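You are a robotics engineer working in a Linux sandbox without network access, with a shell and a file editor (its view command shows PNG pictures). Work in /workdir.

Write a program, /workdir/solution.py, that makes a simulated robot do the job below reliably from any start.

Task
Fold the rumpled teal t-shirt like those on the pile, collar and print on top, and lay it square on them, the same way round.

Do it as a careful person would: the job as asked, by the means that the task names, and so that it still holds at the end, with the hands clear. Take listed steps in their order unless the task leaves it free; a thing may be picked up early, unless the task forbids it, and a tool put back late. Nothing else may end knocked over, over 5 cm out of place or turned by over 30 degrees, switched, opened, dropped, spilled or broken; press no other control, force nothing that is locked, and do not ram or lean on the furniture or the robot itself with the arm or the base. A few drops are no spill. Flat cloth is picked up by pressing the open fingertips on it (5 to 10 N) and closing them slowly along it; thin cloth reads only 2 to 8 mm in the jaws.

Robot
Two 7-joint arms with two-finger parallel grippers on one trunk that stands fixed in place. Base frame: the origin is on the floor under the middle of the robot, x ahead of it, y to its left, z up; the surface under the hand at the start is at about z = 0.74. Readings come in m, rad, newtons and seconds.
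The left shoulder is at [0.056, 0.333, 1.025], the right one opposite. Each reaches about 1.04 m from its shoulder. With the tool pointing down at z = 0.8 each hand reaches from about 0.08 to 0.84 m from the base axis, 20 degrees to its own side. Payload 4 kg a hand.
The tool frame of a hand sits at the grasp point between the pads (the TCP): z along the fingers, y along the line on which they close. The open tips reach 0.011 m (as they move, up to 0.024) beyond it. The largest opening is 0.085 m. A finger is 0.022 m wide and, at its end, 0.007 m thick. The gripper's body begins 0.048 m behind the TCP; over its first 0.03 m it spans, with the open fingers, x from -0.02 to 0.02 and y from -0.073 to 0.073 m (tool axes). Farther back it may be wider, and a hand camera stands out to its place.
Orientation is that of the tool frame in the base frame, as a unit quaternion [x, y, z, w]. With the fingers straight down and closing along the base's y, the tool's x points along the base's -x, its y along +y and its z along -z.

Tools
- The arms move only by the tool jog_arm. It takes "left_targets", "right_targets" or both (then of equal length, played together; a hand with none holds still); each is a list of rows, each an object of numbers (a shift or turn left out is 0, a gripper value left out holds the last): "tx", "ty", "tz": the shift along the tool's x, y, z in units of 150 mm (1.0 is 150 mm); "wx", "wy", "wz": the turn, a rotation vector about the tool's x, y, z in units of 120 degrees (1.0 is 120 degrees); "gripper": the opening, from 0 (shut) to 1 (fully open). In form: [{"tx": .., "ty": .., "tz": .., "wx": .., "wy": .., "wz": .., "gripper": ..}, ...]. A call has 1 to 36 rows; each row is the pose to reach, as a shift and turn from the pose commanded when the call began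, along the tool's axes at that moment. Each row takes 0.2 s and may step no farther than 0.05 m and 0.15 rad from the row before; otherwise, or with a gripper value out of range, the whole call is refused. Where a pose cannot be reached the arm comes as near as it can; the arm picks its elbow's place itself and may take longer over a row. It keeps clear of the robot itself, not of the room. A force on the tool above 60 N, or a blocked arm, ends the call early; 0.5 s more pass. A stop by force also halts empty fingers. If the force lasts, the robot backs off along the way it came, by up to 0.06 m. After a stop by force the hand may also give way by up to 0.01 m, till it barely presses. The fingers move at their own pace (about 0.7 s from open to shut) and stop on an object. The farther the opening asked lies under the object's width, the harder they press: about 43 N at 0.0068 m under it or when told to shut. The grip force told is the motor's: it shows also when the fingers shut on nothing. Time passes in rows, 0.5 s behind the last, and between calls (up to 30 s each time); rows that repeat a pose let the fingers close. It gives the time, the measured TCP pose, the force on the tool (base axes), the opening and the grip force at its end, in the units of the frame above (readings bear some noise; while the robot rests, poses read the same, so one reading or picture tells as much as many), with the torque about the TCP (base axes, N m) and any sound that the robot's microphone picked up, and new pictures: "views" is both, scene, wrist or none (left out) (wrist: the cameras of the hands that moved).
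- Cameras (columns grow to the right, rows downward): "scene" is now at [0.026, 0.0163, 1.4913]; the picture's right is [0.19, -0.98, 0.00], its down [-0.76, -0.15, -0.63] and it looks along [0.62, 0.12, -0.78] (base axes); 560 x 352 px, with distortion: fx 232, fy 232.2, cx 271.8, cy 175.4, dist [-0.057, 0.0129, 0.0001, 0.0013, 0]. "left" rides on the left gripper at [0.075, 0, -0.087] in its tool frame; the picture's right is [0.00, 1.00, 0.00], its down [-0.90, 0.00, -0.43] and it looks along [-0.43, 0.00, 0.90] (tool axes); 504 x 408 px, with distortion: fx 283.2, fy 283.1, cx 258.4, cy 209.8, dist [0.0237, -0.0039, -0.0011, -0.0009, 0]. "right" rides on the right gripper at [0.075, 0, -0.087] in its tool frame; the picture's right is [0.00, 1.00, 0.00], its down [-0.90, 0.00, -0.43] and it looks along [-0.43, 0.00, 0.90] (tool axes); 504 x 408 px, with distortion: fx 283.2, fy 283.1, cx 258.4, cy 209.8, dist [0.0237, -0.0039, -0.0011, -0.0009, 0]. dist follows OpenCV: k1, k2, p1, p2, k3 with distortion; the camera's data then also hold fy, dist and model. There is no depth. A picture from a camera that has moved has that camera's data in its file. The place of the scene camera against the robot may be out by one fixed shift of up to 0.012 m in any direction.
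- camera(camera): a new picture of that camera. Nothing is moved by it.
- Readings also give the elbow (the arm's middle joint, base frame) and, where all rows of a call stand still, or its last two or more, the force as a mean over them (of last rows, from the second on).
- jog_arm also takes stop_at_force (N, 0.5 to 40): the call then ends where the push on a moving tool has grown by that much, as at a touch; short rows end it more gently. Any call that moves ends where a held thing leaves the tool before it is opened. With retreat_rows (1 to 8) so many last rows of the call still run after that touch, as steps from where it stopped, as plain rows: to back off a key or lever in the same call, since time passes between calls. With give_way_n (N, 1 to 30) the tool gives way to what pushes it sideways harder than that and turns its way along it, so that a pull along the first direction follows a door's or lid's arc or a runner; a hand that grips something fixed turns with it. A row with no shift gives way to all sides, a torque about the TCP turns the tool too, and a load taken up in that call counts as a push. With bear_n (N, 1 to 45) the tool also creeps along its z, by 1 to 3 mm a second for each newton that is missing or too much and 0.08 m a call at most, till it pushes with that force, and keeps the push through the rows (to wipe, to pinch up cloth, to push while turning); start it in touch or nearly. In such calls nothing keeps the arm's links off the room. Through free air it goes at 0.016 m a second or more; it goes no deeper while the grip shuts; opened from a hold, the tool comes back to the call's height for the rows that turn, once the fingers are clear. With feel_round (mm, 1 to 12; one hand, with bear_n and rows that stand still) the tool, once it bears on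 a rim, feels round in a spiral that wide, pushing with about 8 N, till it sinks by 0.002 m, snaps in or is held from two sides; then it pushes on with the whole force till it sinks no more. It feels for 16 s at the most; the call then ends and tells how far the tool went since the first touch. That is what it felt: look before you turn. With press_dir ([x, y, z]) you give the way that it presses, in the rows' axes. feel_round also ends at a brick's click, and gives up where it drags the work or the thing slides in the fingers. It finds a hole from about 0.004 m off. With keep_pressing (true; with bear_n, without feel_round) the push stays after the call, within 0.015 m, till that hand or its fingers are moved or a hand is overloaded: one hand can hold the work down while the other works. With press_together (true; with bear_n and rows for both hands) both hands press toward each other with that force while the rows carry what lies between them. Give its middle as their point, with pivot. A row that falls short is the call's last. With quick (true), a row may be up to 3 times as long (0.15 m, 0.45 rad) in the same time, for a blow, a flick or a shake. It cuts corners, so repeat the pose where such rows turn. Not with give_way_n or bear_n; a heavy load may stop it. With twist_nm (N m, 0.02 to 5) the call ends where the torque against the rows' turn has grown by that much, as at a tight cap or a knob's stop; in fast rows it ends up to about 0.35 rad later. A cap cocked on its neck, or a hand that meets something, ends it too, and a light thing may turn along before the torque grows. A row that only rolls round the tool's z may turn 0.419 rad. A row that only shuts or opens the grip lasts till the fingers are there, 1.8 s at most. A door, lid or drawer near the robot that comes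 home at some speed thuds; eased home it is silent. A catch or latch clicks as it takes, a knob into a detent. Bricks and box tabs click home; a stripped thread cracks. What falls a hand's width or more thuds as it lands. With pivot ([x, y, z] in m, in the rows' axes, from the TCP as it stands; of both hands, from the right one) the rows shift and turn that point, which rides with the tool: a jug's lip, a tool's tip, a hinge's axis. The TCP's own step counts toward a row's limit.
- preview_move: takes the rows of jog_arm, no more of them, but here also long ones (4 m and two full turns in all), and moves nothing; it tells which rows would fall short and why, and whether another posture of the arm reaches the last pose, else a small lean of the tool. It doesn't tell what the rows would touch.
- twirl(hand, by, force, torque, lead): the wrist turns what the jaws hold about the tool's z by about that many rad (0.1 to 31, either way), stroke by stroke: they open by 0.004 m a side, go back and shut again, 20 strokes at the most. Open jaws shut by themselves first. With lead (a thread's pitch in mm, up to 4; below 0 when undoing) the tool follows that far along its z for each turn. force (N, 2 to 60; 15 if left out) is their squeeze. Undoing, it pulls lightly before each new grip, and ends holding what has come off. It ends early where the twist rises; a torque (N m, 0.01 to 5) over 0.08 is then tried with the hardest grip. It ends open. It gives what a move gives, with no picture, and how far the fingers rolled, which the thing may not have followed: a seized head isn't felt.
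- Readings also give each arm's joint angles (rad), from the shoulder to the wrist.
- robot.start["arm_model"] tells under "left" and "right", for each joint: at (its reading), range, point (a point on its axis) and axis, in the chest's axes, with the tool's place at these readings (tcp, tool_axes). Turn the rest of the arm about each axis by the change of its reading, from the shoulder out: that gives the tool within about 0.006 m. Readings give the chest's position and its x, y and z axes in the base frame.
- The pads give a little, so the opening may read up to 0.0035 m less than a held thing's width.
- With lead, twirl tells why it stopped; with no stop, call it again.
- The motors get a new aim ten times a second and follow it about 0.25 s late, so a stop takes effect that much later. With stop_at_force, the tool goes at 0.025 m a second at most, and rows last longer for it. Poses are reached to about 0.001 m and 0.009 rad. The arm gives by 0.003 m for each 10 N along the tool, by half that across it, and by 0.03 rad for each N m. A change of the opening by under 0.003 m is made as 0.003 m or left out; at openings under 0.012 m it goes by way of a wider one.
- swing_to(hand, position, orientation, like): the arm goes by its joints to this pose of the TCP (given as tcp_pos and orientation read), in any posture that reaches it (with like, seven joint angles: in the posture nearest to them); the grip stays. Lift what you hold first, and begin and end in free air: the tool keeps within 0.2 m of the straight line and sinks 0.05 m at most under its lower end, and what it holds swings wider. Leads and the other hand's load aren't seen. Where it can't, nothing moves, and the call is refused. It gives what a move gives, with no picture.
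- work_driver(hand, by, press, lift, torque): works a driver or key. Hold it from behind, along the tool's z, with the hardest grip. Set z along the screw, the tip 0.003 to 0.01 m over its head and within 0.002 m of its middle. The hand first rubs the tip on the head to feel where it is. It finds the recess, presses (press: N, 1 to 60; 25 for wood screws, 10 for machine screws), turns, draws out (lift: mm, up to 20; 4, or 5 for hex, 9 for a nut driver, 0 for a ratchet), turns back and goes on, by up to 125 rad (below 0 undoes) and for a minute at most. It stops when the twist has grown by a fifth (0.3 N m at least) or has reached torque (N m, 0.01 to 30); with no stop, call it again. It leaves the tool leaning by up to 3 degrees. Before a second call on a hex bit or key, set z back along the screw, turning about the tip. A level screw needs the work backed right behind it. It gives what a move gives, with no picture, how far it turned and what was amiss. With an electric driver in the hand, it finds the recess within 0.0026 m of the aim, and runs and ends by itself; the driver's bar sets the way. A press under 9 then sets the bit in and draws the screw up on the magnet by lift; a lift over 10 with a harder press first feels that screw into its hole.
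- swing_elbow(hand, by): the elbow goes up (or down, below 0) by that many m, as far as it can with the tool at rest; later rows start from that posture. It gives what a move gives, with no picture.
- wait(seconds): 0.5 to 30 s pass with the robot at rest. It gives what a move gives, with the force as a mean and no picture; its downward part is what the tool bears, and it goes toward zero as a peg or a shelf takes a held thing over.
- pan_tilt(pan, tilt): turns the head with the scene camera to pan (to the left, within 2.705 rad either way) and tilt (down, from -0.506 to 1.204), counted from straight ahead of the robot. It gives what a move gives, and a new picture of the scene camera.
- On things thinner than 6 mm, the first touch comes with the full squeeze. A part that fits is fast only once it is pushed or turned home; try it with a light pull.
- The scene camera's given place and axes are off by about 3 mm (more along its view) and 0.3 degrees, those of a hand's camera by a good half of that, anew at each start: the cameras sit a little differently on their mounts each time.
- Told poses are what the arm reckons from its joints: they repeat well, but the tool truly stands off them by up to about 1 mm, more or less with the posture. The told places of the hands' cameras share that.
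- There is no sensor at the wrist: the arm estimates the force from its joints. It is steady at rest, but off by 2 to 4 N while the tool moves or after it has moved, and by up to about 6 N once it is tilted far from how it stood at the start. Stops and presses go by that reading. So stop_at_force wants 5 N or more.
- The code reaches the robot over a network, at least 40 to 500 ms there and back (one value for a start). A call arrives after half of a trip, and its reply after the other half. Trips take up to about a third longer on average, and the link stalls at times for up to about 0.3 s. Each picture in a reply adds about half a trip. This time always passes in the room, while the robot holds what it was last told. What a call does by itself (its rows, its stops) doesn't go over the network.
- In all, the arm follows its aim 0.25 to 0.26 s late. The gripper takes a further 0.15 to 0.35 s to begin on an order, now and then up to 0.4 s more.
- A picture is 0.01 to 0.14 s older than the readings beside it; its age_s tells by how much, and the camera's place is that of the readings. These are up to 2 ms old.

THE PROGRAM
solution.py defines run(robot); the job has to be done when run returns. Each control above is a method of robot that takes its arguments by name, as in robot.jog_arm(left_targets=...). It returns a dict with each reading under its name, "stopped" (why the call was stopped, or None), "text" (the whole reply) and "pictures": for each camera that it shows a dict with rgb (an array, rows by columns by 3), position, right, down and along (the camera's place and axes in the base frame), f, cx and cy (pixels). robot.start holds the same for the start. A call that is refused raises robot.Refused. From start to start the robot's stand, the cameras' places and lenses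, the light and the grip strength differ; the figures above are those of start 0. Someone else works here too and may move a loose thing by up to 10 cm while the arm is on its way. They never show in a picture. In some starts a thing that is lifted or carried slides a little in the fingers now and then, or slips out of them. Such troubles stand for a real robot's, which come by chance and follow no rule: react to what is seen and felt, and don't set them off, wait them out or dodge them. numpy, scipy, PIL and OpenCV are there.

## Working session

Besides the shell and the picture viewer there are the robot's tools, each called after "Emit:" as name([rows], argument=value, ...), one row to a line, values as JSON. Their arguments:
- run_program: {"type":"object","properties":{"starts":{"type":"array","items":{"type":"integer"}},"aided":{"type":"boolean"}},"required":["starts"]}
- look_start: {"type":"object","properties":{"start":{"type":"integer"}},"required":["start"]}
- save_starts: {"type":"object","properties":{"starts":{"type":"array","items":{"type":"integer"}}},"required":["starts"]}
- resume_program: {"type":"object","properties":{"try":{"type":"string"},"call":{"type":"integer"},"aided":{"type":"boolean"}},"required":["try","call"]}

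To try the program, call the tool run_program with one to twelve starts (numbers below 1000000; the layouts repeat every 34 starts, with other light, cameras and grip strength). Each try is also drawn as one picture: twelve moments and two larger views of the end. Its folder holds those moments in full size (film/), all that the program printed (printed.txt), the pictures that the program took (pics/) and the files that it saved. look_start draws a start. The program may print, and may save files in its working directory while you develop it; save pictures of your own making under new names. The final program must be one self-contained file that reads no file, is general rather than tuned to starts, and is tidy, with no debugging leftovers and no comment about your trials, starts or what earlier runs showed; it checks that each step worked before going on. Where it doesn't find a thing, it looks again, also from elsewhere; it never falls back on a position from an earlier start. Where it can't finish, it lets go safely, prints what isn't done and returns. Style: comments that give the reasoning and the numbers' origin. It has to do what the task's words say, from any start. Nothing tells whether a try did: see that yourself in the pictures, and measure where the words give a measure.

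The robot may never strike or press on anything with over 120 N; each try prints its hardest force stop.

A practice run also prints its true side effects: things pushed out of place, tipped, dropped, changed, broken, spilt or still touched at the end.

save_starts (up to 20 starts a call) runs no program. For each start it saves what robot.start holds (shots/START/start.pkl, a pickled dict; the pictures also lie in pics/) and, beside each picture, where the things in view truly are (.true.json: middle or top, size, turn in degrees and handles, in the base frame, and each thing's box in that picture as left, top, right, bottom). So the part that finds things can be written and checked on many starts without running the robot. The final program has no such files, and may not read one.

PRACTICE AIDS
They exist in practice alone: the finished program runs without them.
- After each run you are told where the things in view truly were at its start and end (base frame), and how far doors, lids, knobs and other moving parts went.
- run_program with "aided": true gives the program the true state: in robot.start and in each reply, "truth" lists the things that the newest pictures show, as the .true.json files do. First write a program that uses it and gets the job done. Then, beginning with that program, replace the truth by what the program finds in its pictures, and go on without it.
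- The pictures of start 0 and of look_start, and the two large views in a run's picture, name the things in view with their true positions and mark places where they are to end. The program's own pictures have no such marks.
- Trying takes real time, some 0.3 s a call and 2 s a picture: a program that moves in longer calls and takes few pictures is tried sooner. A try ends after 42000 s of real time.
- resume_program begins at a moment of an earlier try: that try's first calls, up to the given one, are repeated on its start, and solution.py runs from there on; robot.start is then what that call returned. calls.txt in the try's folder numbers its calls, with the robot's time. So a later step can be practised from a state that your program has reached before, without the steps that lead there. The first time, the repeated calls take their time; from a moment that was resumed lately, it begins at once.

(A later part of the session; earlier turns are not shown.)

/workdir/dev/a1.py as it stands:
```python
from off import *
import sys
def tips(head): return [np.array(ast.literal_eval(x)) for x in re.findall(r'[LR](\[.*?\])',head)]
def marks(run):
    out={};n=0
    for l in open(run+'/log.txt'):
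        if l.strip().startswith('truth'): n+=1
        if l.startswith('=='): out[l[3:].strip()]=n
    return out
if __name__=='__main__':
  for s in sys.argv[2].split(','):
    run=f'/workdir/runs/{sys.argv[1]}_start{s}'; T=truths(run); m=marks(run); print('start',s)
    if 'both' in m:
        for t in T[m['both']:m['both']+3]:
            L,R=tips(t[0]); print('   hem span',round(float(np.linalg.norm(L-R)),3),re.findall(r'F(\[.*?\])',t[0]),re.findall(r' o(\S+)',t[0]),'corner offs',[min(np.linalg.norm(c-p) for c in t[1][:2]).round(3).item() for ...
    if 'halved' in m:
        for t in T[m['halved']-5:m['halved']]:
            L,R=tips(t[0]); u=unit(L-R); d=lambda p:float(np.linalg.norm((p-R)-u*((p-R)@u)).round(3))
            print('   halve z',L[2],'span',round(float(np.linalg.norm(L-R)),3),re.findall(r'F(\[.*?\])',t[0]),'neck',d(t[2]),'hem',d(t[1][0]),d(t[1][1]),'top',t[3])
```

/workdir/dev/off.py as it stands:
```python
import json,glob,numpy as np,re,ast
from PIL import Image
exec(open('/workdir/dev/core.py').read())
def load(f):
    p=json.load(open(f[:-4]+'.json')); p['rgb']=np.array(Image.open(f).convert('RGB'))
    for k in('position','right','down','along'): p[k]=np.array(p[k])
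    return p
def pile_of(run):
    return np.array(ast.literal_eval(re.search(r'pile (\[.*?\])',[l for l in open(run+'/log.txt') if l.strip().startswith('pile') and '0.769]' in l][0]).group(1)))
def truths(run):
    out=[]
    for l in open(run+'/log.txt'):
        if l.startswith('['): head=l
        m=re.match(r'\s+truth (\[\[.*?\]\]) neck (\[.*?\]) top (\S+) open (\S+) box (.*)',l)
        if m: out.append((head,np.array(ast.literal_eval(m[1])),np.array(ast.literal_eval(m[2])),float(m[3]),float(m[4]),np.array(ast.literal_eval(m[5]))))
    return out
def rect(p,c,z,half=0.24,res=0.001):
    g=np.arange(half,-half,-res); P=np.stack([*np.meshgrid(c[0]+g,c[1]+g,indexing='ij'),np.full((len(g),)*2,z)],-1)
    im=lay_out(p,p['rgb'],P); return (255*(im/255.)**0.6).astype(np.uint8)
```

```bash
cd /workdir/dev; cat > v5.py <<'EOF'
from off import *
import sys
# 'toward' notes with the true hem corners (green), sleeves (orange), neck (white) at that time
from PIL import ImageDraw
rows=[]
for s in sys.argv[2].split(','):
    run=f'/workdir/runs/{sys.argv[1]}_start{s}'; ims=[]
    f=[a for a in sorted(glob.glob(run+'/n*.png')) if a.split('_')[-1][:-4] in('toward','hang','corner')]
    keep=[a for k,a in enumerate(f) if 'toward' not in a or 'toward' not in f[min(k+1,len(f)-1)]][1:]
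    for a in keep[:int(sys.argv[3])]:
        i=Image.open(a).convert('RGB').crop((60,40,450,390)); ImageDraw.Draw(i).text((3,3),f'{s} {a.split("/")[-1]}',fill=(255,0,0)); ims.append(np.array(i))
    ims+=[ims[0]*0]*(int(sys.argv[3])-len(ims)); rows.append(np.hstack(ims))
Image.fromarray(np.vstack(rows)).save('t.png')
EOF
python v5.py 013 14,26,30,32,31 5; python a1.py 013 14,16,26,27,28,29,30,31,32,33,34,35 2>&1 | grep -v halve | cut -c1-170 | awk '/^start/{print; n=0; next} n++==0'
```

```text
start 14
   hem span 0.294 ['[-1, -3, -1]', '[0, 3, -3]'] ['6.7', '3.5'] corner offs [0.023, 0.028] hem 0.295 neck z 0.858
start 16
   hem span 0.299 ['[-1, 2, -1]', '[0, 0, 4]'] ['3.2', '2.5'] corner offs [0.002, 0.066] hem 0.29 neck z 0.787
start 26
   hem span 0.249 ['[0, 0, 2]', '[2, -2, 0]'] ['6.0', '0.0', 'ne'] corner offs [0.009, 0.164] hem 0.261 neck z 0.77
start 27
   hem span 0.326 ['[-1, -3, 2]', '[-1, -1, -6]'] ['6.4', '2.4'] corner offs [0.013, 0.026] hem 0.314 neck z 0.788
start 28
   hem span 0.289 ['[-2, 1, -3]', '[0, 0, -2]'] ['4.3', '2.7'] corner offs [0.017, 0.025] hem 0.292 neck z 0.785
start 29
   hem span 0.139 ['[1, -1, -4]', '[1, -2, -2]'] ['4.4', '5.2'] corner offs [0.13, 0.004] hem 0.016 neck z 0.8
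start 30
   hem span 0.268 ['[1, 0, 1]', '[0, 3, 1]'] ['4.4', '3.6'] corner offs [0.087, 0.027] hem 0.333 neck z 0.797
start 31
   hem span 0.328 ['[-2, -2, 1]', '[2, 2, -1]'] ['3.6', '6.8'] corner offs [0.312, 0.074] hem 0.123 neck z 1.064
start 32
   hem span 0.297 ['[-1, -2, 0]', '[0, 0, 0]'] ['3.6', '3.6'] corner offs [0.068, 0.027] hem 0.32 neck z 0.811
start 33
   hem span 0.308 ['[-2, -2, 0]', '[-2, 2, -1]'] ['3.6', '2.4'] corner offs [0.007, 0.031] hem 0.289 neck z 0.787
start 34
   hem span 0.33 ['[-2, 1, 0]', '[3, 0, -2]'] ['3.3', '2.4'] corner offs [0.004, 0.024] hem 0.333 neck z 0.796
start 35
   hem span 0.313 ['[0, 1, 2]', '[-1, 2, -2]'] ['3.5', '4.0'] corner offs [0.01, 0.015] hem 0.307 neck z 0.79
```

View /workdir/dev/t.png

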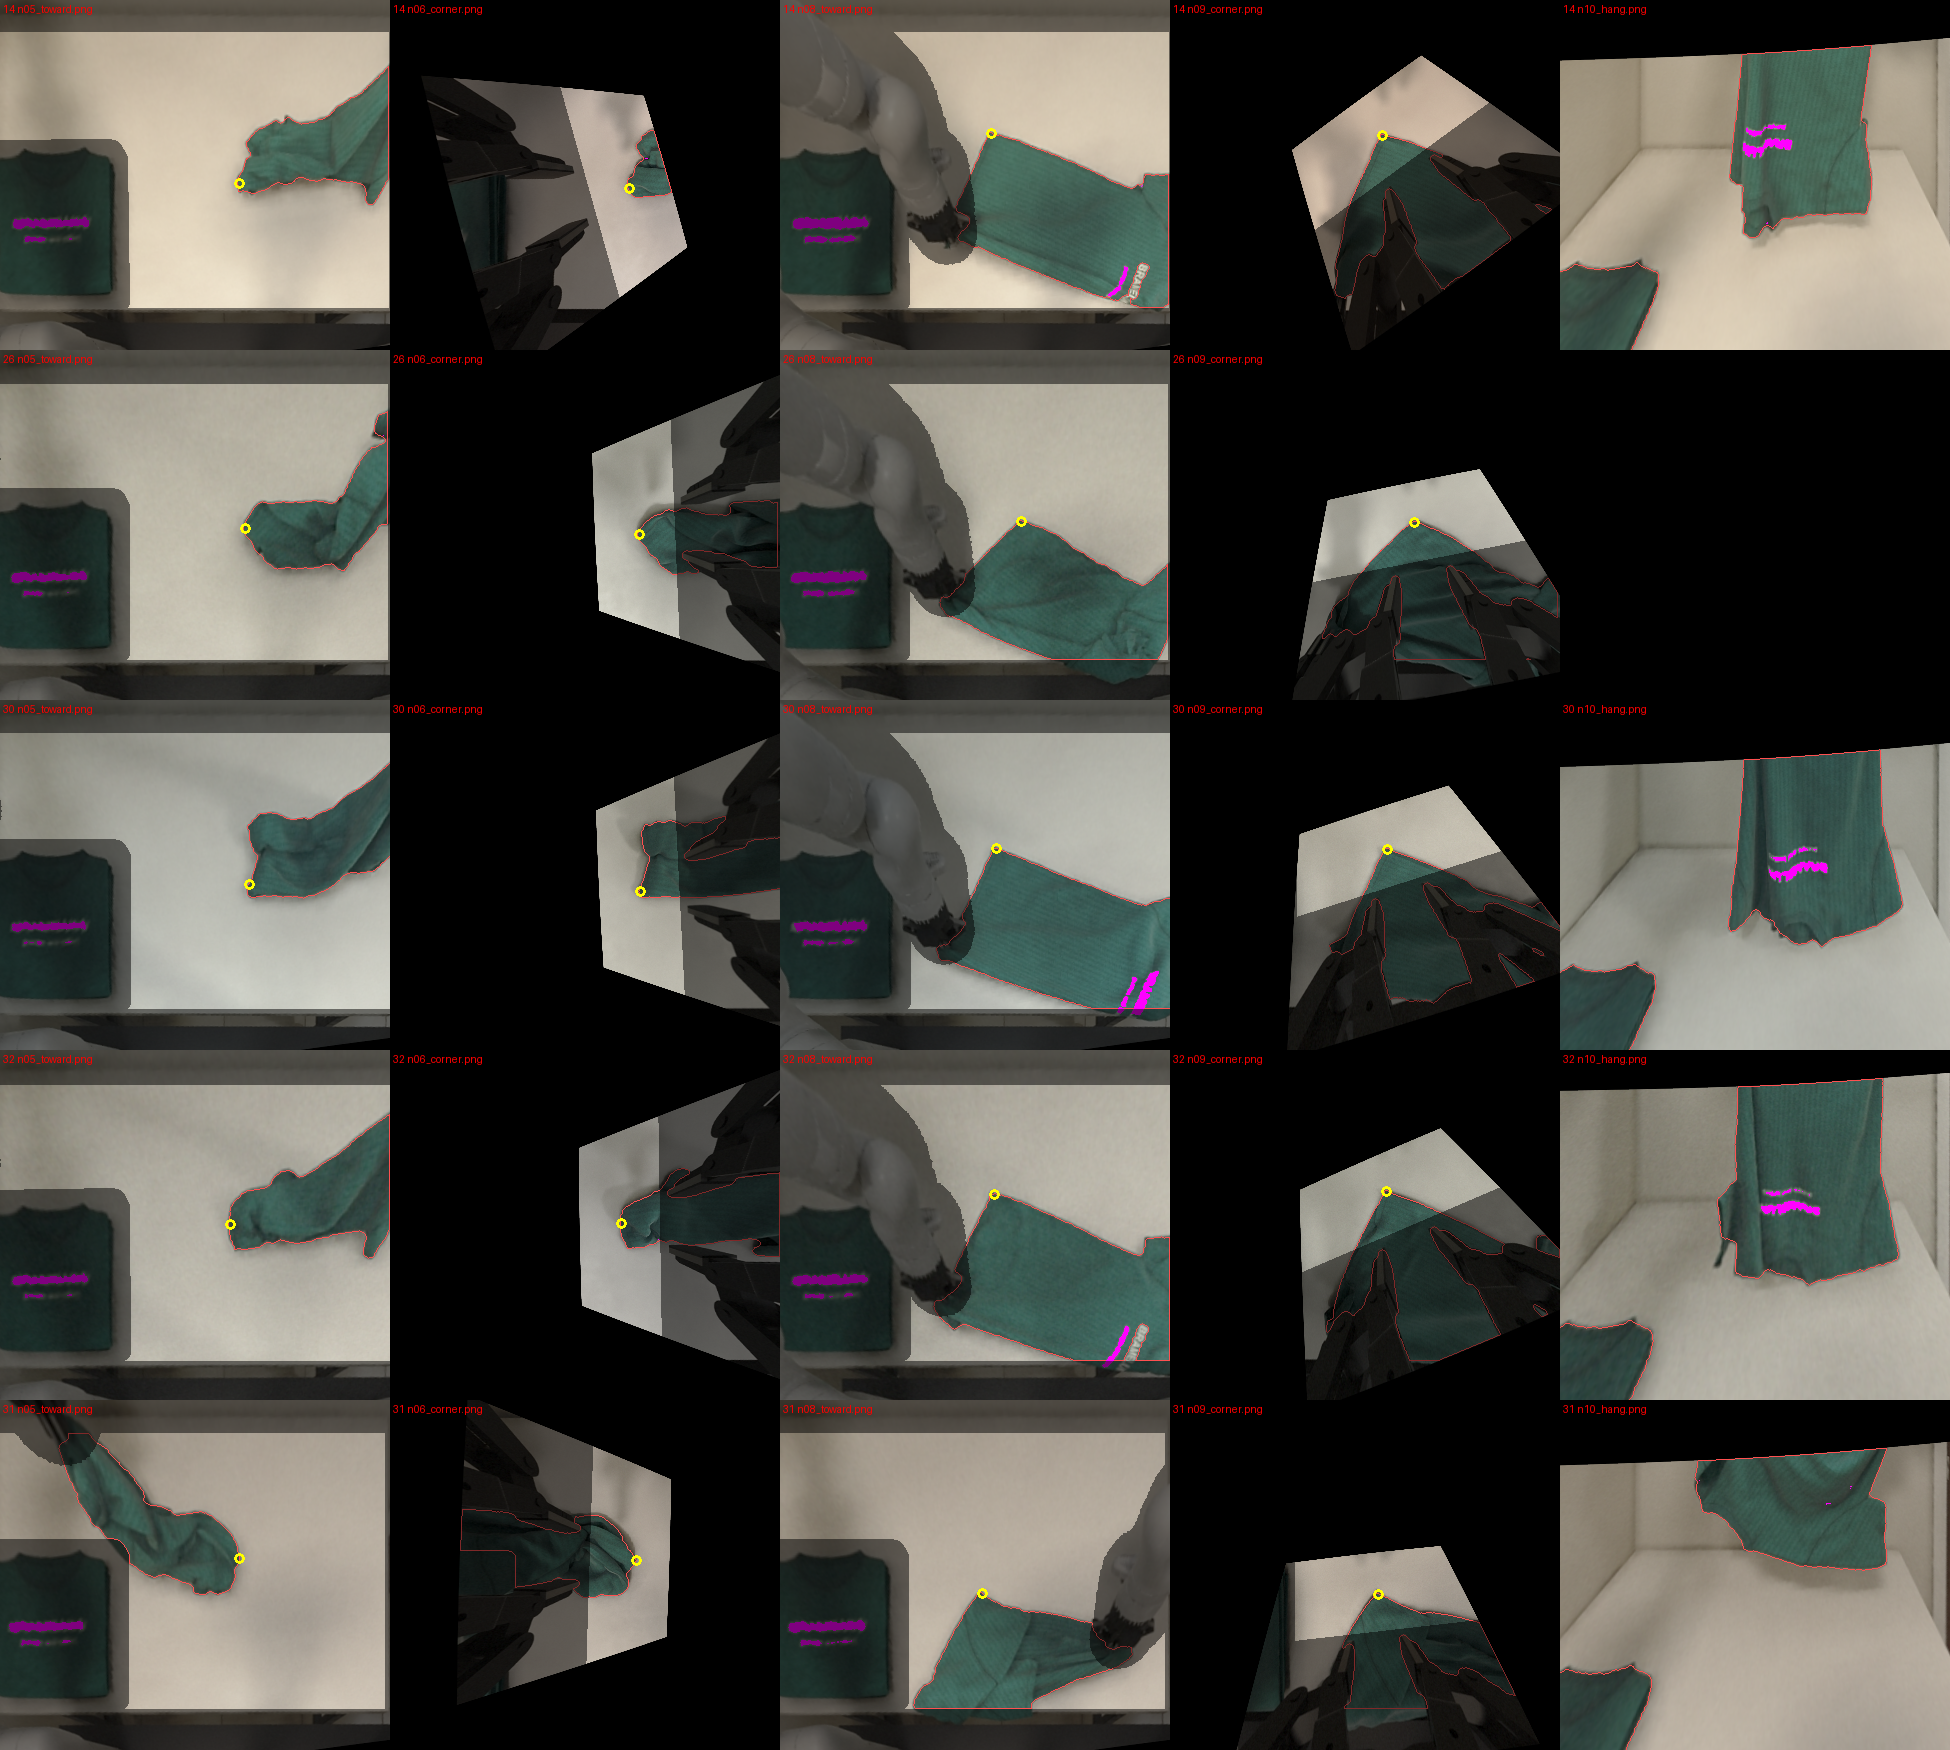

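```bash
cd /workdir/dev; cat > a3.py <<'EOF'
from off import *
import sys
from a1 import tips
# after the first trail: holder's distance to neck / sleeves / hem corners
for run in sorted(glob.glob(f'/workdir/runs/{sys.argv[1]}_start*')):
    T=truths(run)
    for k,t in enumerate(T):
        L,R=tips(t[0]); o=[float(x) for x in re.findall(r' o(\d\S*)',t[0])[:2]]
        hs=[(p,n) for p,n,w in((L,'L',o[0]),(R,'R',o[1])) if 1<w<15 and abs(p[2]-1.03)<0.012 and abs(p[0]-0.55)<0.01]
        if hs:
            p,n=hs[0]; d=lambda q:round(float(np.linalg.norm(q-p)),2); sg=1 if n=='R' else -1
            ap=re.findall(r'(?:apart|span) (\S+)',open(run+'/printed.txt').read())
            print(run[-7:],n,'neck',d(t[2]),'sleeves',d(t[1][2]),d(t[1][3]),'hem y',[(round(float(sg*(c[1]-p[1])),2),round(float(c[2]-0.74),3)) for c in t[1][:2]],'tip',round(float((sg*(t[5][:,1]-p[1])).max()),2),ap); break
EOF
python a3.py 011; python a3.py 013; for s in 14 30 32; do grep -A9 "== both" ../runs/013_start$s/log.txt | grep -v truth | cut -c1-150 | head -0;  grep -v "truth\|fresh" ../runs/013_start$s/log.txt | awk '/== both/{f=1} f' | cut -c1-130 | sed -n 6,22p; echo; done | head -38
```

```text
start14 R neck 0.07 sleeves 0.29 0.3 hem y [(0.26, 0.002), (0.26, 0.001)] tip 0.31 ['0.509', '0.237', '0.579', '0.356', '0.391']
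start15 L neck 0.07 sleeves 0.28 0.32 hem y [(0.3, 0.002), (0.25, 0.008)] tip 0.31 ['0.575', '0.409', '0.446']
start16 R neck 0.09 sleeves 0.27 0.31 hem y [(0.28, 0.002), (0.17, 0.001)] tip 0.3 ['0.51', '0.341', '0.369']
start17 R neck 0.04 sleeves 0.24 0.28 hem y [(0.26, 0.002), (0.21, 0.002)] tip 0.24 ['0.527', '0.352', '0.398']
start18 L neck 0.08 sleeves 0.29 0.31 hem y [(0.28, 0.002), (0.27, 0.001)] tip 0.34 ['0.481', '0.195', '0.575', '0.245']
start19 R neck 0.07 sleeves 0.28 0.29 hem y [(0.23, 0.002), (0.27, 0.001)] tip 0.32 ['0.494', '0.246', '0.576', '0.41', '0.43']
start20 R neck 0.09 sleeves 0.27 0.28 hem y [(0.23, 0.001), (0.28, 0.01)] tip 0.32 ['0.495', '0.235', '0.552', '0.387', '0.421']
start21 L neck 0.06 sleeves 0.27 0.32 hem y [(0.23, 0.008), (0.26, 0.006)] tip 0.25 ['0.546', '0.381', '0.407']
start22 R neck 0.07 sleeves 0.26 0.32 hem y [(0.29, 0.002), (0.2, 0.001)] tip 0.28 ['0.503', '0.348', '0.409']
start23 L neck 0.08 sleeves 0.26 0.27 hem y [(0.26, 0.002), (0.26, 0.002)] tip 0.26 ['0.498', '0.158', '0.503', '0.373', '0.413']
start24 R neck 0.07 sleeves 0.27 0.31 hem y [(0.36, 0.006), (0.28, 0.002)] tip 0.36 ['0.514', '0.368', '0.412']
start25 R neck 0.08 sleeves 0.27 0.32 hem y [(0.36, 0.002), (0.25, 0.001)] tip 0.37 ['0.534', '0.35', '0.408']
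start14 R neck 0.06 sleeves 0.28 0.29 hem y [(0.26, 0.006), (0.31, 0.002)] tip 0.33 ['0.495', '0.312', '0.31']
start16 R neck 0.1 sleeves 0.29 0.3 hem y [(0.32, 0.002), (0.17, 0.001)] tip 0.34 ['0.55', '0.311', '0.349', '0.422']
start26 R neck 0.09 sleeves 0.3 0.31 hem y [(0.28, 0.006), (0.24, 0.002)] tip 0.3 ['0.488', '0.266']
start27 R neck 0.07 sleeves 0.27 0.29 hem y [(0.36, 0.002), (0.27, 0.001)] tip 0.37 ['0.555', '0.338', '0.388', '0.43']
start28 R neck 0.07 sleeves 0.26 0.31 hem y [(0.3, 0.002), (0.23, 0.002)] tip 0.32 ['0.517', '0.308', '0.332', '0.43']
start29 R neck 0.06 sleeves 0.3 0.29 hem y [(0.28, 0.002), (0.33, 0.002)] tip 0.33 ['0.51', '0.583', '0.508', '0.137', '0.129']
start30 R neck 0.06 sleeves 0.28 0.3 hem y [(0.29, 0.002), (0.27, 0.001)] tip 0.31 ['0.506', '0.279', '0.274']
start31 L neck 0.07 sleeves 0.27 0.3 hem y [(0.18, 0.001), (0.24, 0.004)] tip 0.25 ['0.471', '0.36', '0.463']
start32 R neck 0.06 sleeves 0.29 0.3 hem y [(0.22, 0.001), (0.33, 0.001)] tip 0.35 ['0.511', '0.295', '0.324']
start33 R neck 0.08 sleeves 0.27 0.31 hem y [(0.28, 0.002), (0.18, 0.002)] tip 0.31 ['0.566', '0.307', '0.372', '0.43']
start34 L neck 0.05 sleeves 0.26 0.27 hem y [(0.18, 0.002), (0.26, 0.009)] tip 0.27 ['0.551', '0.398', '0.44', '0.434']
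start35 R neck 0.09 sleeves 0.28 0.29 hem y [(0.31, 0.002), (0.2, 0.001)] tip 0.32 ['0.568', '0.313', '0.351', '0.426']
[103.8|3527] L[0.621, 0.143, 1.449] F[-1, -1, -1] o6.4 R[0.62, -0.175, 1.448] F[-2, 0, -1] o3.5 
      q [0.34, 0.23, 0.04, 0.58, -0.03, 1.41, -0.32] [0.22, 0.24, -0.11, 0.56, 0.08, 1.45, -0.3]
[113.4|4162] L[0.253, 0.14, 1.448] F[1, -2, -1] o6.1 R[0.257, -0.166, 1.452] F[-3, -4, 0] o3.5 
      q [0.51, -0.29, -0.07, 0.84, -0.15, 1.86, -0.69] [1.27, -0.9, -0.06, 2.54, -0.72, -0.88, 0.16]
[120.2|4458] L[0.258, 0.14, 1.473] F[0, -1, -1] o5.8 R[0.264, -0.164, 1.479] F[-2, -5, 0] o44.8 
      q [0.52, -0.28, -0.03, 0.77, -0.17, 1.86, -0.68] [1.16, -0.81, 0.03, 2.53, -0.41, -0.94, -0.11]
[128.7|4863] L[0.499, 0.134, 1.24] F[1, 0, -2] o5.1 R[0.498, -0.165, 1.237] F[-1, 0, 0] o44.8 
      q [0.48, 0.32, 0.11, 0.77, -0.04, 1.84, -0.38] [0.55, 0.3, 0.34, 0.84, -0.13, 1.84, -0.27]
[136.4|5372] L[0.55, 0.275, 1.029] F[1, 0, 0] o4.8 R[0.419, -0.419, 1.037] F[0, 1, 0] o44.8 
      q [0.18, 0.44, 0.12, 1.26, -0.05, 1.44, -0.06] [0.14, 0.16, 0.46, 1.66, -0.07, 1.35, 0.33]
[138.8|5517] L[0.345, 0.187, 0.788] F[1, 0, 0] o4.8 R[0.419, -0.419, 1.037] F[-2, 0, -1] o44.8 
      q [0.5, 0.44, 0.04, 2.24, -0.03, 0.46, -0.43] [0.14, 0.16, 0.46, 1.66, -0.07, 1.35, 0.33]
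[141.2|5603] L[0.344, 0.186, 0.929] F[0, 0, 0] o30.1 R[0.418, -0.419, 1.177] F[1, -1, 0] o29.4 
      q [0.51, 0.14, 0.05, 2.04, -0.0, 0.96, -0.45] [0.12, 0.15, 0.46, 1.2, -0.07, 1.8, 0.32]
[143.3|5611] L[0.421, 0.422, 1.04] F[0, 0, -1] o45.1 R[0.419, -0.419, 1.037] F[0, 2, 1] o45.1 
      q [0.04, 0.16, 0.34, 1.64, -0.05, 1.35, 0.31] [0.18, 0.16, 0.52, 1.66, -0.09, 1.35, 0.35]

[101.1|3709] L[0.622, 0.12, 1.451] F[0, -2, 1] o4.4 R[0.62, -0.16, 1.449] F[-2, 2, 1] o3.6 
      q [0.54, 0.26, 0.37, 0.53, -0.18, 1.44, -0.31] [0.28, 0.24, -0.02, 0.54, 0.01, 1.45, -0.3]
[108.5|4136] L[0.242, 0.115, 1.45] F[0, -1, -1] o4.4 R[0.246, -0.154, 1.453] F[-3, 3, 4] o3.2 
      q [0.93, -0.25, -0.01, 0.8, 0.07, 1.87, -0.91] [1.19, -0.92, -0.04, 2.53, -0.57, -0.76, -0.08]
[114.3|4369] L[0.246, 0.115, 1.475] F[2, 1, 0] o4.4 R[0.252, -0.153, 1.482] F[-2, 2, 6] o44.8 
      q [0.93, -0.25, 0.01, 0.75, 0.06, 1.85, -0.9] [0.87, -0.81, 0.03, 2.52, -0.08, -0.84, -0.63]
[121.8|4729] L[0.501, 0.129, 1.239] F[1, -1, 0] o4.4 R[0.501, -0.17, 1.239] F[-1, 0, 0] o44.8 
      q [0.73, 0.34, 0.58, 0.79, -0.24, 1.85, -0.28] [0.64, 0.31, 0.54, 0.83, -0.21, 1.85, -0.22]
[128.7|5027] L[0.549, 0.269, 1.029] F[1, 0, 1] o4.4 R[0.421, -0.418, 1.038] F[0, 0, 0] o44.8 
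      q [0.42, 0.47, 0.51, 1.27, -0.23, 1.46, 0.07] [0.32, 0.17, 0.68, 1.66, -0.11, 1.35, 0.38]
[131.0|5272] L[0.342, 0.18, 0.789] F[0, 0, 1] o4.4 R[0.421, -0.418, 1.038] F[0, 0, 0] o44.8 
      q [0.78, 0.45, 0.38, 2.25, -0.36, 0.49, -0.11] [0.32, 0.17, 0.68, 1.66, -0.11, 1.35, 0.38]
[133.6|5432] L[0.342, 0.179, 0.93] F[0, 1, -1] o30.4 R[0.42, -0.419, 1.179] F[-1, 0, 0] o30.0 
      q [0.93, 0.14, 0.51, 2.04, -0.09, 0.97, -0.38] [0.28, 0.16, 0.68, 1.21, -0.11, 1.81, 0.37]
[136.3|5441] L[0.421, 0.418, 1.04] F[-1, 0, 0] o45.6 R[0.421, -0.418, 1.039] F[0, 1, 0] o45.2 
      q [0.43, 0.19, 0.82, 1.66, -0.14, 1.37, 0.42] [0.33, 0.17, 0.7, 1.66, -0.12, 1.35, 0.38]

[103.1|3640] L[0.621, 0.147, 1.449] F[1, -2, 0] o3.6 R[0.621, -0.184, 1.449] F[-1, 2, 0] o3.6 
      q [0.45, 0.24, 0.24, 0.56, -0.1, 1.43, -0.3] [0.21, 0.24, -0.1, 0.52, 0.07, 1.48, -0.28]
[109.9|4065] L[0.262, 0.141, 1.447] F[-1, -1, 0] o3.6 R[0.266, -0.175, 1.453] F[-5, -1, -3] o3.2 
      q [0.74, -0.27, -0.03, 0.83, 0.03, 1.85, -0.77] [0.88, -0.91, -0.04, 2.53, -0.39, -0.7, -0.2]
```

```bash
cd /workdir; ls; ls dev; wc -l dev/core.py dev/work.py dev/dbg.py dev/x3.py; cat dev/core.py
```

```text
dev
pics
runs
shots
solution.py
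start0
a1.py
a2.py
a3.py
cal.py
cam.py
cloth.py
core.py
dbg.py
e1.py
e2.py
e3.py
elb.py
feat.py
heaps.pkl
j.py
j2.py
j3.py
jit.py
kin.py
lib0.py
m0.png
m1.png
m2.png
mkheap.py
mkvar.py
mock.py
ms.py
off.py
offc.py
old
p1.py
p2.py
p3.py
p4.py
p5.py
p6.py
prof.py
run.py
sh.py
t.png
t1.png
v1.py
v2.py
v3.py
v4.py
v5.py
var.py
work.py
x1.py
x2.py
x3.py
  438 dev/core.py
  482 dev/work.py
  100 dev/dbg.py
   33 dev/x3.py
 1053 total
import math

import cv2
import numpy as np
from scipy import ndimage, stats
from scipy.spatial.transform import Rotation

HANDS = ("left", "right")
SIDE = {"left": 1, "right": -1}
OTHER = {"left": "right", "right": "left"}
SHOULDER = {h: np.array([0.056, 0.333 * SIDE[h], 1.025]) for h in HANDS}
UPPER_ARM, FOREARM, HAND = 0.421, 0.314, 0.3095   # between the joints of the arm model
SHUT_TIP = 0.0247                                 # shut fingertips beyond the TCP
FULL_OPEN = 0.085
PINCH_OPEN = 0.045


class Upset(Exception):
    """A step did not go as planned; the work is taken up again from a new look."""


class Missed(Upset):
    """A pinch came to nothing, with no harm done: it can be tried again."""


class Lost(Upset):
    """The shirt is not on the table's free part."""


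class Unfit(Upset):
    """Seen from nearer by, the shirt does not lie well enough to go on folding it."""


def unit(v):
    v = np.asarray(v, float)
    return v / max(np.linalg.norm(v), 1e-9)


def heading(v):
    return math.atan2(v[1], v[0])


def along(angle):
    return np.array([math.cos(angle), math.sin(angle)])


def wrap(angle, period=2 * math.pi):
    return (angle + period / 2) % period - period / 2


def turn(rotvec):
    return Rotation.from_rotvec(rotvec).as_matrix()


# ---------------------------------------------------------------- moving

def tip_length(opening):
    """How far the tips stand beyond the TCP: they swing on links 0.057 m long."""
    return 0.011 + 0.0571 * (math.sqrt(1 - ((opening / 2 - 0.0051) / 0.0571) ** 2) - 0.7556)


def comfortable(arm, fingers, longest):
    """Whether an arm from shoulder to wrist, elbow up, is short of its stretch, its fold and its
    wrist's stop (which lies at 2.04 rad)."""
    span, radial = np.linalg.norm(arm), unit(arm[:2])
    if not 0.28 < span < longest:
        return False
    dip = math.acos((span ** 2 + FOREARM ** 2 - UPPER_ARM ** 2) / (2 * span * FOREARM))
    rise = math.atan2(arm[2], arm[:2] @ radial) - dip
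    return np.append(radial * math.cos(rise), math.sin(rise)) @ fingers > math.cos(1.85)


def tool_pose(hand, spot):
    """The TCP pose for a spot: (fingertips x, y, z, heading of the hand camera, opening,
    lean toward x, lean toward y). The hand leans further where the arm needs it."""
    tips, length = spot[:3], tip_length(spot[4])
    axes = turn([spot[6], -spot[5], 0]) @ turn([0, 0, spot[3]]) @ np.diag([1., -1., -1.])
    out = tips - SHOULDER[hand]
    hinge = unit(np.cross(axes[:, 2], out))
    most = math.acos(np.clip(unit(out) @ axes[:, 2], -1, 1))
    if np.linalg.norm(out - axes[:, 2] * (HAND + length)) <= 0.28:
        most = -0.6
    # Far out the elbow straightens rather than the wrist, which spins when it comes into line.
    longest = np.clip(np.linalg.norm(out) - 0.32, 0.71, 0.73)

    def fits(angle):
        fingers = turn(hinge * angle) @ axes[:, 2]
        return comfortable(out - fingers * (HAND + length), fingers, longest)

    if not fits(0):
        low, high = 0., most
        for angle in np.linspace(0, most, 16)[1:]:
            if fits(angle):
                high = angle
                break
            low = angle
        for _ in range(5):
            middle = (low + high) / 2
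            low, high = (low, middle) if fits(middle) else (middle, high)
        axes = turn(hinge * high) @ axes
    return tips - axes[:, 2] * length, axes


def spot_to_see(hand, point, height, yaw, grip, lean=(0, 0)):
    """The spot, so high above a point, from which the hand's camera shows the point well clear of
    the fingers: 0.17 rad inward of the tool's axis, where the fingers begin at 0.54 rad."""
    spot = to(point[:2], point[2] + height, yaw, grip, lean)
    for _ in range(8):
        tcp, axes = tool_pose(hand, spot)
        camera, ray = tcp + axes @ [0.075, 0, -0.087], axes @ [-math.sin(0.17), 0, math.cos(0.17)]
        spot[:2] += 0.4 * (point - camera - ray * (point[2] - camera[2]) / min(ray[2], -0.5))[:2]
    return spot


def to(xy=None, z=None, yaw=None, grip=None, lean=None):
    """A waypoint; what is left out stays as it was."""
    xy = (None, None) if xy is None else xy
    lean = (None, None) if lean is None else lean
    return np.array([xy[0], xy[1], z, yaw, grip, lean[0], lean[1]], float)


class Arms:
    """Turns waypoints of the fingertips into the rows of jog_arm."""

    def __init__(self, robot):
        self.robot = robot
        self.read, self.pictures = dict(robot.start), {}
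        self.aim = {h: self.measured(h) for h in HANDS}
        self.spot = {}

    def measured(self, hand):
        return (np.array(self.read[hand + "_tcp_pos"], float),
                Rotation.from_quat(self.read[hand + "_orientation"]).as_matrix())

    def tips(self, hand):
        tcp, axes = self.measured(hand)
        return tcp + axes[:, 2] * tip_length(self.opening(hand))

    def opening(self, hand):
        return min(FULL_OPEN, max(0., self.read[hand + "_opening"]))

    def spot_now(self, hand):
        axes = self.measured(hand)[1]
        lean = unit(axes[:2, 2]) * math.acos(np.clip(-axes[2, 2], -1, 1))
        yaw = heading(turn([lean[1], -lean[0], 0]).T @ axes[:, 0])
        return np.array([*self.tips(hand), yaw, self.opening(hand) * (self.spot[hand][4] > 0.001), *lean])

    def twisted(self, hand):
        """Whether the upper arm or the forearm has rolled far from the posture of swing()."""
        joints = self.read[hand + "_joint angles"]
        return max(abs(joints[2]), abs(joints[4])) > 1

    def take(self, reply):
        self.read.update(reply)
        self.pictures.update(reply.get("pictures") or {})
        return reply

    def swing(self, hand, spot):
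        """Go by the joints into the elbow-up posture whose wrist has room to roll both ways."""
        tcp, axes = tool_pose(hand, spot)
        self.take(self.robot.swing_to(hand=hand, position=tcp.tolist(),
                                      orientation=Rotation.from_matrix(axes).as_quat().tolist(),
                                      like=[0, 0.3, 0, 1.6, 0, 1.25, 0]))
        self.aim[hand], self.spot[hand] = (tcp, axes), spot

    def route(self, ways, pace):
        """The spots of the rows, for hands that pass their waypoints together."""
        rows, here = [], {h: self.spot[h] for h in ways}
        for leg in zip(*ways.values()):
            goal = {h: np.where(np.isnan(w), here[h], w) for h, w in zip(ways, leg)}
            far = max(max(np.linalg.norm((goal[h] - here[h])[:3]), 0.4 * np.abs(goal[h] - here[h])[3:].max())
                      for h in ways)
            shares = np.linspace(0, 1, 2 + int(far / 0.02))
            spots = lambda share: {h: here[h] + (goal[h] - here[h]) * share for h in ways}
            poses = [{h: tool_pose(h, s) for h, s in spots(share).items()} for share in shares]
            cost = np.cumsum([0] + [max(max(gap(a[h], b[h], pace) for h in ways), 1e-6)
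                                    for a, b in zip(poses, poses[1:])])
            count = math.ceil(cost[-1])
            rows += [spots(np.interp(cost[-1] * k / count, cost, shares)) for k in range(1, count + 1)]
            here = goal
        return rows

    def move(self, ways, pace=0.046, views=None, **how):
        """Play waypoints, {hand: [to(...), ...]}. Returns the last reply."""
        rows, last = [], dict(self.aim)
        for spots in self.route(ways, pace):
            poses = {h: tool_pose(h, s) for h, s in spots.items()}
            parts = math.ceil(max(gap(last[h], poses[h], 0.049, 0.148) for h in ways) + 1e-9)
            rows += [{h: (blend(last[h], poses[h], k / parts), spots[h]) for h in ways}
                     for k in range(1, parts + 1)]
            last = poses
        return self.play(rows, views, **how)

    def squeeze(self, hands):
        """Press with 8 N, within what picks up cloth, and shut the fingers by 0.005 m a row meanwhile.
        The hands sway by a millimetre, as a row that only shuts would halt between the steps."""
        steps = round(max(self.spot[h][4] for h in hands) / 0.0055)
        rows = []
        for k, share in enumerate([1, 1, *np.linspace(1, 0, steps + 1), 0]):
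            spots = {h: self.spot[h] * [1, 1, 1, 1, share, 1, 1] for h in hands}
            for spot in spots.values():
                spot[:2] += along(spot[3]) * 0.001 * (k % 2)
            rows.append({h: (tool_pose(h, s), s) for h, s in spots.items()})
        return self.play(rows, "scene", bear_n=8)

    def play(self, rows, views, **how):
        ways = rows[0]
        for first in range(0, len(rows), 36):
            part = rows[first:first + 36]
            call = {h + "_targets": [as_row(self.aim[h], row[h][0], row[h][1][4]) for row in part] for h in ways}
            if views and first + 36 >= len(rows):
                call["views"] = views
            reply = self.take(self.robot.jog_arm(**call, **how))
            short = [h for h in ways if gap(part[-1][h][0], self.measured(h), 0.02, 0.15) > 1]
            for h in ways:
                self.aim[h], self.spot[h] = part[-1][h][0], part[-1][h][1].copy()
                if reply["stopped"] or "bear_n" in how or short:
                    self.aim[h] = self.measured(h)
                    self.spot[h][:3] = self.tips(h)
            if "stop_at_force" in how and "as much as" in (reply["stopped"] or ""):
                break
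            if reply["stopped"] or (short and "bear_n" not in how):
                for h in ways:
                    self.spot[h] = self.spot_now(h)
                raise Upset(reply["stopped"] or f"the {short[0]} arm fell short")
        return reply


def gap(a, b, step, angle=0.138):
    """How many rows lie between two poses."""
    return max(np.linalg.norm(b[0] - a[0]) / step, Rotation.from_matrix(a[1].T @ b[1]).magnitude() / angle)


def blend(a, b, share):
    return a[0] + (b[0] - a[0]) * share, a[1] @ turn(Rotation.from_matrix(a[1].T @ b[1]).as_rotvec() * share)


def as_row(origin, pose, opening):
    shift = origin[1].T @ (pose[0] - origin[0]) / 0.15
    twist = Rotation.from_matrix(origin[1].T @ pose[1]).as_rotvec() / math.radians(120)
    values = [*shift, *twist, np.clip(opening / FULL_OPEN, 0, 1)]
    return dict(zip(("tx", "ty", "tz", "wx", "wy", "wz", "gripper"), map(float, values)))


# ---------------------------------------------------------------- seeing

CELL = 0.0025                                     # of the plan view; a scene pixel covers about 0.003 m
PLAN = np.stack(np.meshgrid(np.arange(0.05, 1.15, CELL), np.arange(-0.6, 0.85, CELL), indexing="ij"), -1)


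def pixels(picture, points):
    """Where points of the base frame fall in a picture; far outside if out of its view."""
    ray = (points - np.asarray(picture["position"])) @ np.array(
        [picture["right"], picture["down"], picture["along"]]).T
    depth = np.maximum(ray[..., 2], 1e-3)
    x, y = ray[..., 0] / depth, ray[..., 1] / depth
    k1, k2, p1, p2, k3 = picture["dist"]
    r2 = np.minimum(x * x + y * y, 3)
    radial = 1 + r2 * (k1 + r2 * (k2 + r2 * k3))
    u = picture["f"] * (x * radial + 2 * p1 * x * y + p2 * (r2 + 2 * x * x)) + picture["cx"]
    v = picture["fy"] * (y * radial + p1 * (r2 + 2 * y * y) + 2 * p2 * x * y) + picture["cy"]
    return np.clip(np.stack([u, v], -1), -3000, 3000).astype(np.float32)


def disc(radius):
    return cv2.getStructuringElement(cv2.MORPH_ELLIPSE, (2 * round(radius) + 1,) * 2)


def morph(mask, kind, metres):
    return cv2.morphologyEx(mask.astype(np.uint8), kind, disc(metres / CELL)) > 0


def teal_pixels(rgb):
    """Against the pale table and walls the cloth has about half as much red as green, and under
    0.6 of their brightness; shadows and the black fingers keep the table's hue."""
    rgb = cv2.GaussianBlur(rgb.astype(np.float32), (0, 0), 0.7)
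    bright = rgb.sum(2)
    rgb = rgb / np.median(rgb[bright > 0.7 * np.percentile(bright, 97)], 0)
    soft = cv2.GaussianBlur(rgb, (0, 0), 1.0)
    core = soft[..., 0] + 0.015 < 0.4 * (soft[..., 1] + soft[..., 2])
    core = cv2.morphologyEx(core.astype(np.uint8), cv2.MORPH_OPEN, disc(1))
    return (cv2.dilate(core, disc(2)) > 0) & (rgb[..., 0] < 0.52)


def level(z):
    return np.dstack([PLAN, np.full(PLAN.shape[:2], z)])


def lay_out(picture, image, points):
    """What an image of a picture's size shows at a grid of points."""
    return cv2.remap(image.astype(np.float32), pixels(picture, points), None, cv2.INTER_LINEAR)


class View:
    """Pictures laid out on a grid of points: cloth, print and what can be seen. Each picture comes
    with a mask of the pixels to leave out, and each point is taken from the nearest camera."""

    def __init__(self, points, *shots):
        self.shots, self.points = shots, points
        teal, nearest = None, np.full(points.shape[:2], np.inf)
        for picture, hidden in shots:
            shown = lay_out(picture, teal_pixels(picture["rgb"]), points) > 0.5
            distance = np.linalg.norm(points - picture["position"], axis=-1)
            better = (lay_out(picture, ~hidden, points) > 0.5) & (distance < nearest)
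            nearest[better] = distance[better]
            teal = shown if teal is None else np.where(better, shown, teal)
        self.seen = np.isfinite(nearest)
        # The print's strokes are under 0.015 m wide, so closing the cloth over them finds them.
        self.cloth = ndimage.binary_fill_holes(morph(teal, cv2.MORPH_CLOSE, 0.0075))
        self.print = morph(self.cloth, cv2.MORPH_ERODE, 0.005) & ~teal & self.seen


class Box:
    """A rectangle on the table: its middle, the way its length runs, its length and its width."""

    def __init__(self, middle, angle, length=0., width=0.):
        self.middle, self.angle, self.length, self.width = np.array(middle), angle, length, width
        self.axes = np.array([along(angle), along(angle + math.pi / 2)])

    def point(self, lengthwise, leftward):
        return self.middle + np.array([lengthwise, leftward]) @ self.axes

    def local(self, points):
        return (points - self.middle) @ self.axes.T

    def corners(self):
        return np.array([self.point(a * self.length / 2, b * self.width / 2)
                         for a, b in ((1, 1), (1, -1), (-1, -1), (-1, 1))])

    def mask(self, margin=0.):
        return (np.abs(self.local(PLAN)) < np.array([self.length, self.width]) / 2 + margin).all(-1)


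def box_round(mask, angle):
    """The tightest rectangle round a mask whose length runs about along the angle."""
    points = PLAN[mask].astype(np.float32)
    box = Box((0, 0), angle + wrap(math.radians(cv2.minAreaRect(points)[2]) - angle, math.pi / 2))
    low, high = box.local(points).min(0), box.local(points).max(0)
    return Box(box.point(*(low + high) / 2), box.angle, *(high - low + CELL / 2))


def largest(mask):
    labels, count = ndimage.label(mask)
    if not count:
        return mask
    return labels == 1 + np.argmax(np.bincount(labels.ravel())[1:])


def area(mask):
    return mask.sum() * CELL ** 2


def within(point, radius):
    return np.linalg.norm(PLAN - point, axis=-1) < radius


def solid_points(mask):
    points = PLAN[morph(mask, cv2.MORPH_OPEN, CELL)]
    if len(points) < 20:
        raise Missed("there is no cloth where a corner should be")
    return points


def tip_of(mask, direction):
    """The outermost point of a mask along a direction, and the way its corner points."""
    points = solid_points(mask)
    reach = points @ unit(direction)
    outer = points[reach > reach.max() - 0.004]
    tip = outer[np.argmin(np.linalg.norm(outer - outer.mean(0), axis=1))]
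    return tip, unit(tip - points[np.linalg.norm(points - tip, axis=1) < 0.05].mean(0))


def farthest(mask, middle):
    """The point of a mask that is farthest from a middle, and the way to it."""
    points = solid_points(mask)
    tip = points[np.argmax(np.linalg.norm(points - middle, axis=1))]
    return tip, unit(tip - middle)


def lettering(view, mask):
    """The points of the print on a piece of cloth, or None where none shows."""
    marks = view.print & mask
    marks &= largest(morph(marks, cv2.MORPH_DILATE, 0.025))
    return PLAN[marks] if area(marks) > 0.0001 else None


def slant(letters, frame):
    """How far the lines of print climb along a frame for each metre to its left."""
    lengthwise, leftward = np.linalg.eigh(np.cov(frame.local(letters).T))[1][:, 1]
    return math.tan(math.atan2(lengthwise, leftward))


def reach_of(mask, frame, stations, side):
    """How far a mask reaches to the left (1) or right (-1) of a frame at stations along it."""
    local = frame.local(PLAN[mask])
    return np.array([(side * local[np.abs(local[:, 0] - s) < 0.004, 1]).max(initial=0) for s in stations])


def edge_of(mask, frame, first, last, side):
    """The straight line through that stretch of the outline, as its distance from the frame's
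    middle and its heading, and how far the outline commonly strays from it."""
    stations = np.linspace(first, last, 21)
    reach = reach_of(mask, frame, stations, side)
    slope, offset = stats.theilslopes(reach, stations, method="joint")[:2]
    stray = np.percentile(np.abs(reach - offset - slope * stations), 80)
    return offset, frame.angle + side * math.atan(slope), stray


def table_edge(view, picture, start, axis, sign, stretch):
    """The first long straight step in brightness met on the way out from a point on the table."""
    grey = np.log(5 + lay_out(picture, picture["rgb"].mean(2), view.points))
    step = np.abs(np.roll(grey, 2, axis) - np.roll(grey, -2, axis))
    bare = morph(view.seen & ~morph(view.cloth, cv2.MORPH_DILATE, 0.01), cv2.MORPH_ERODE, 0.01)
    bare &= np.abs(PLAN[..., 1 - axis] - start[1 - axis]) < stretch
    profile = np.ma.median(np.ma.array(step, mask=~bare), axis=1 - axis).filled(0) * (bare.sum(1 - axis) > 30)
    places = PLAN[:, 0, 0] if axis == 0 else PLAN[0, :, 1]
    profile[(places - start[axis]) * sign < 0.1] = 0
    # The floor is a third darker than the table or more; shadows make steps of a few per cent.
    steps = np.flatnonzero(profile > 0.15)
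    if not len(steps):
        raise Upset("the table's edge is not to be seen")
    first = steps[0] if sign > 0 else steps[-1]
    return places[np.argmax(profile * (np.abs(places - places[first]) < 0.015))]


def height_of(first, second, points, lowest):
    """The height of a patterned level surface over the points: that at which two pictures, taken
    from different places, show the same there."""
    def likeness(z):
        grid = np.dstack([points[None], np.full((1, len(points)), z)])
        a, b = (lay_out(p, cv2.GaussianBlur(p["rgb"][..., 0], (0, 0), 1.5), grid)[0] for p in (first, second))
        return np.corrcoef(a, b)[0, 1]

    heights = lowest + np.arange(0, 0.15, 0.002)
    scores = np.nan_to_num([likeness(z) for z in heights])
    if scores.max() < 0.7:
        raise Upset("the print on the pile is not to be seen")
    return heights[np.argmax(scores)]
```

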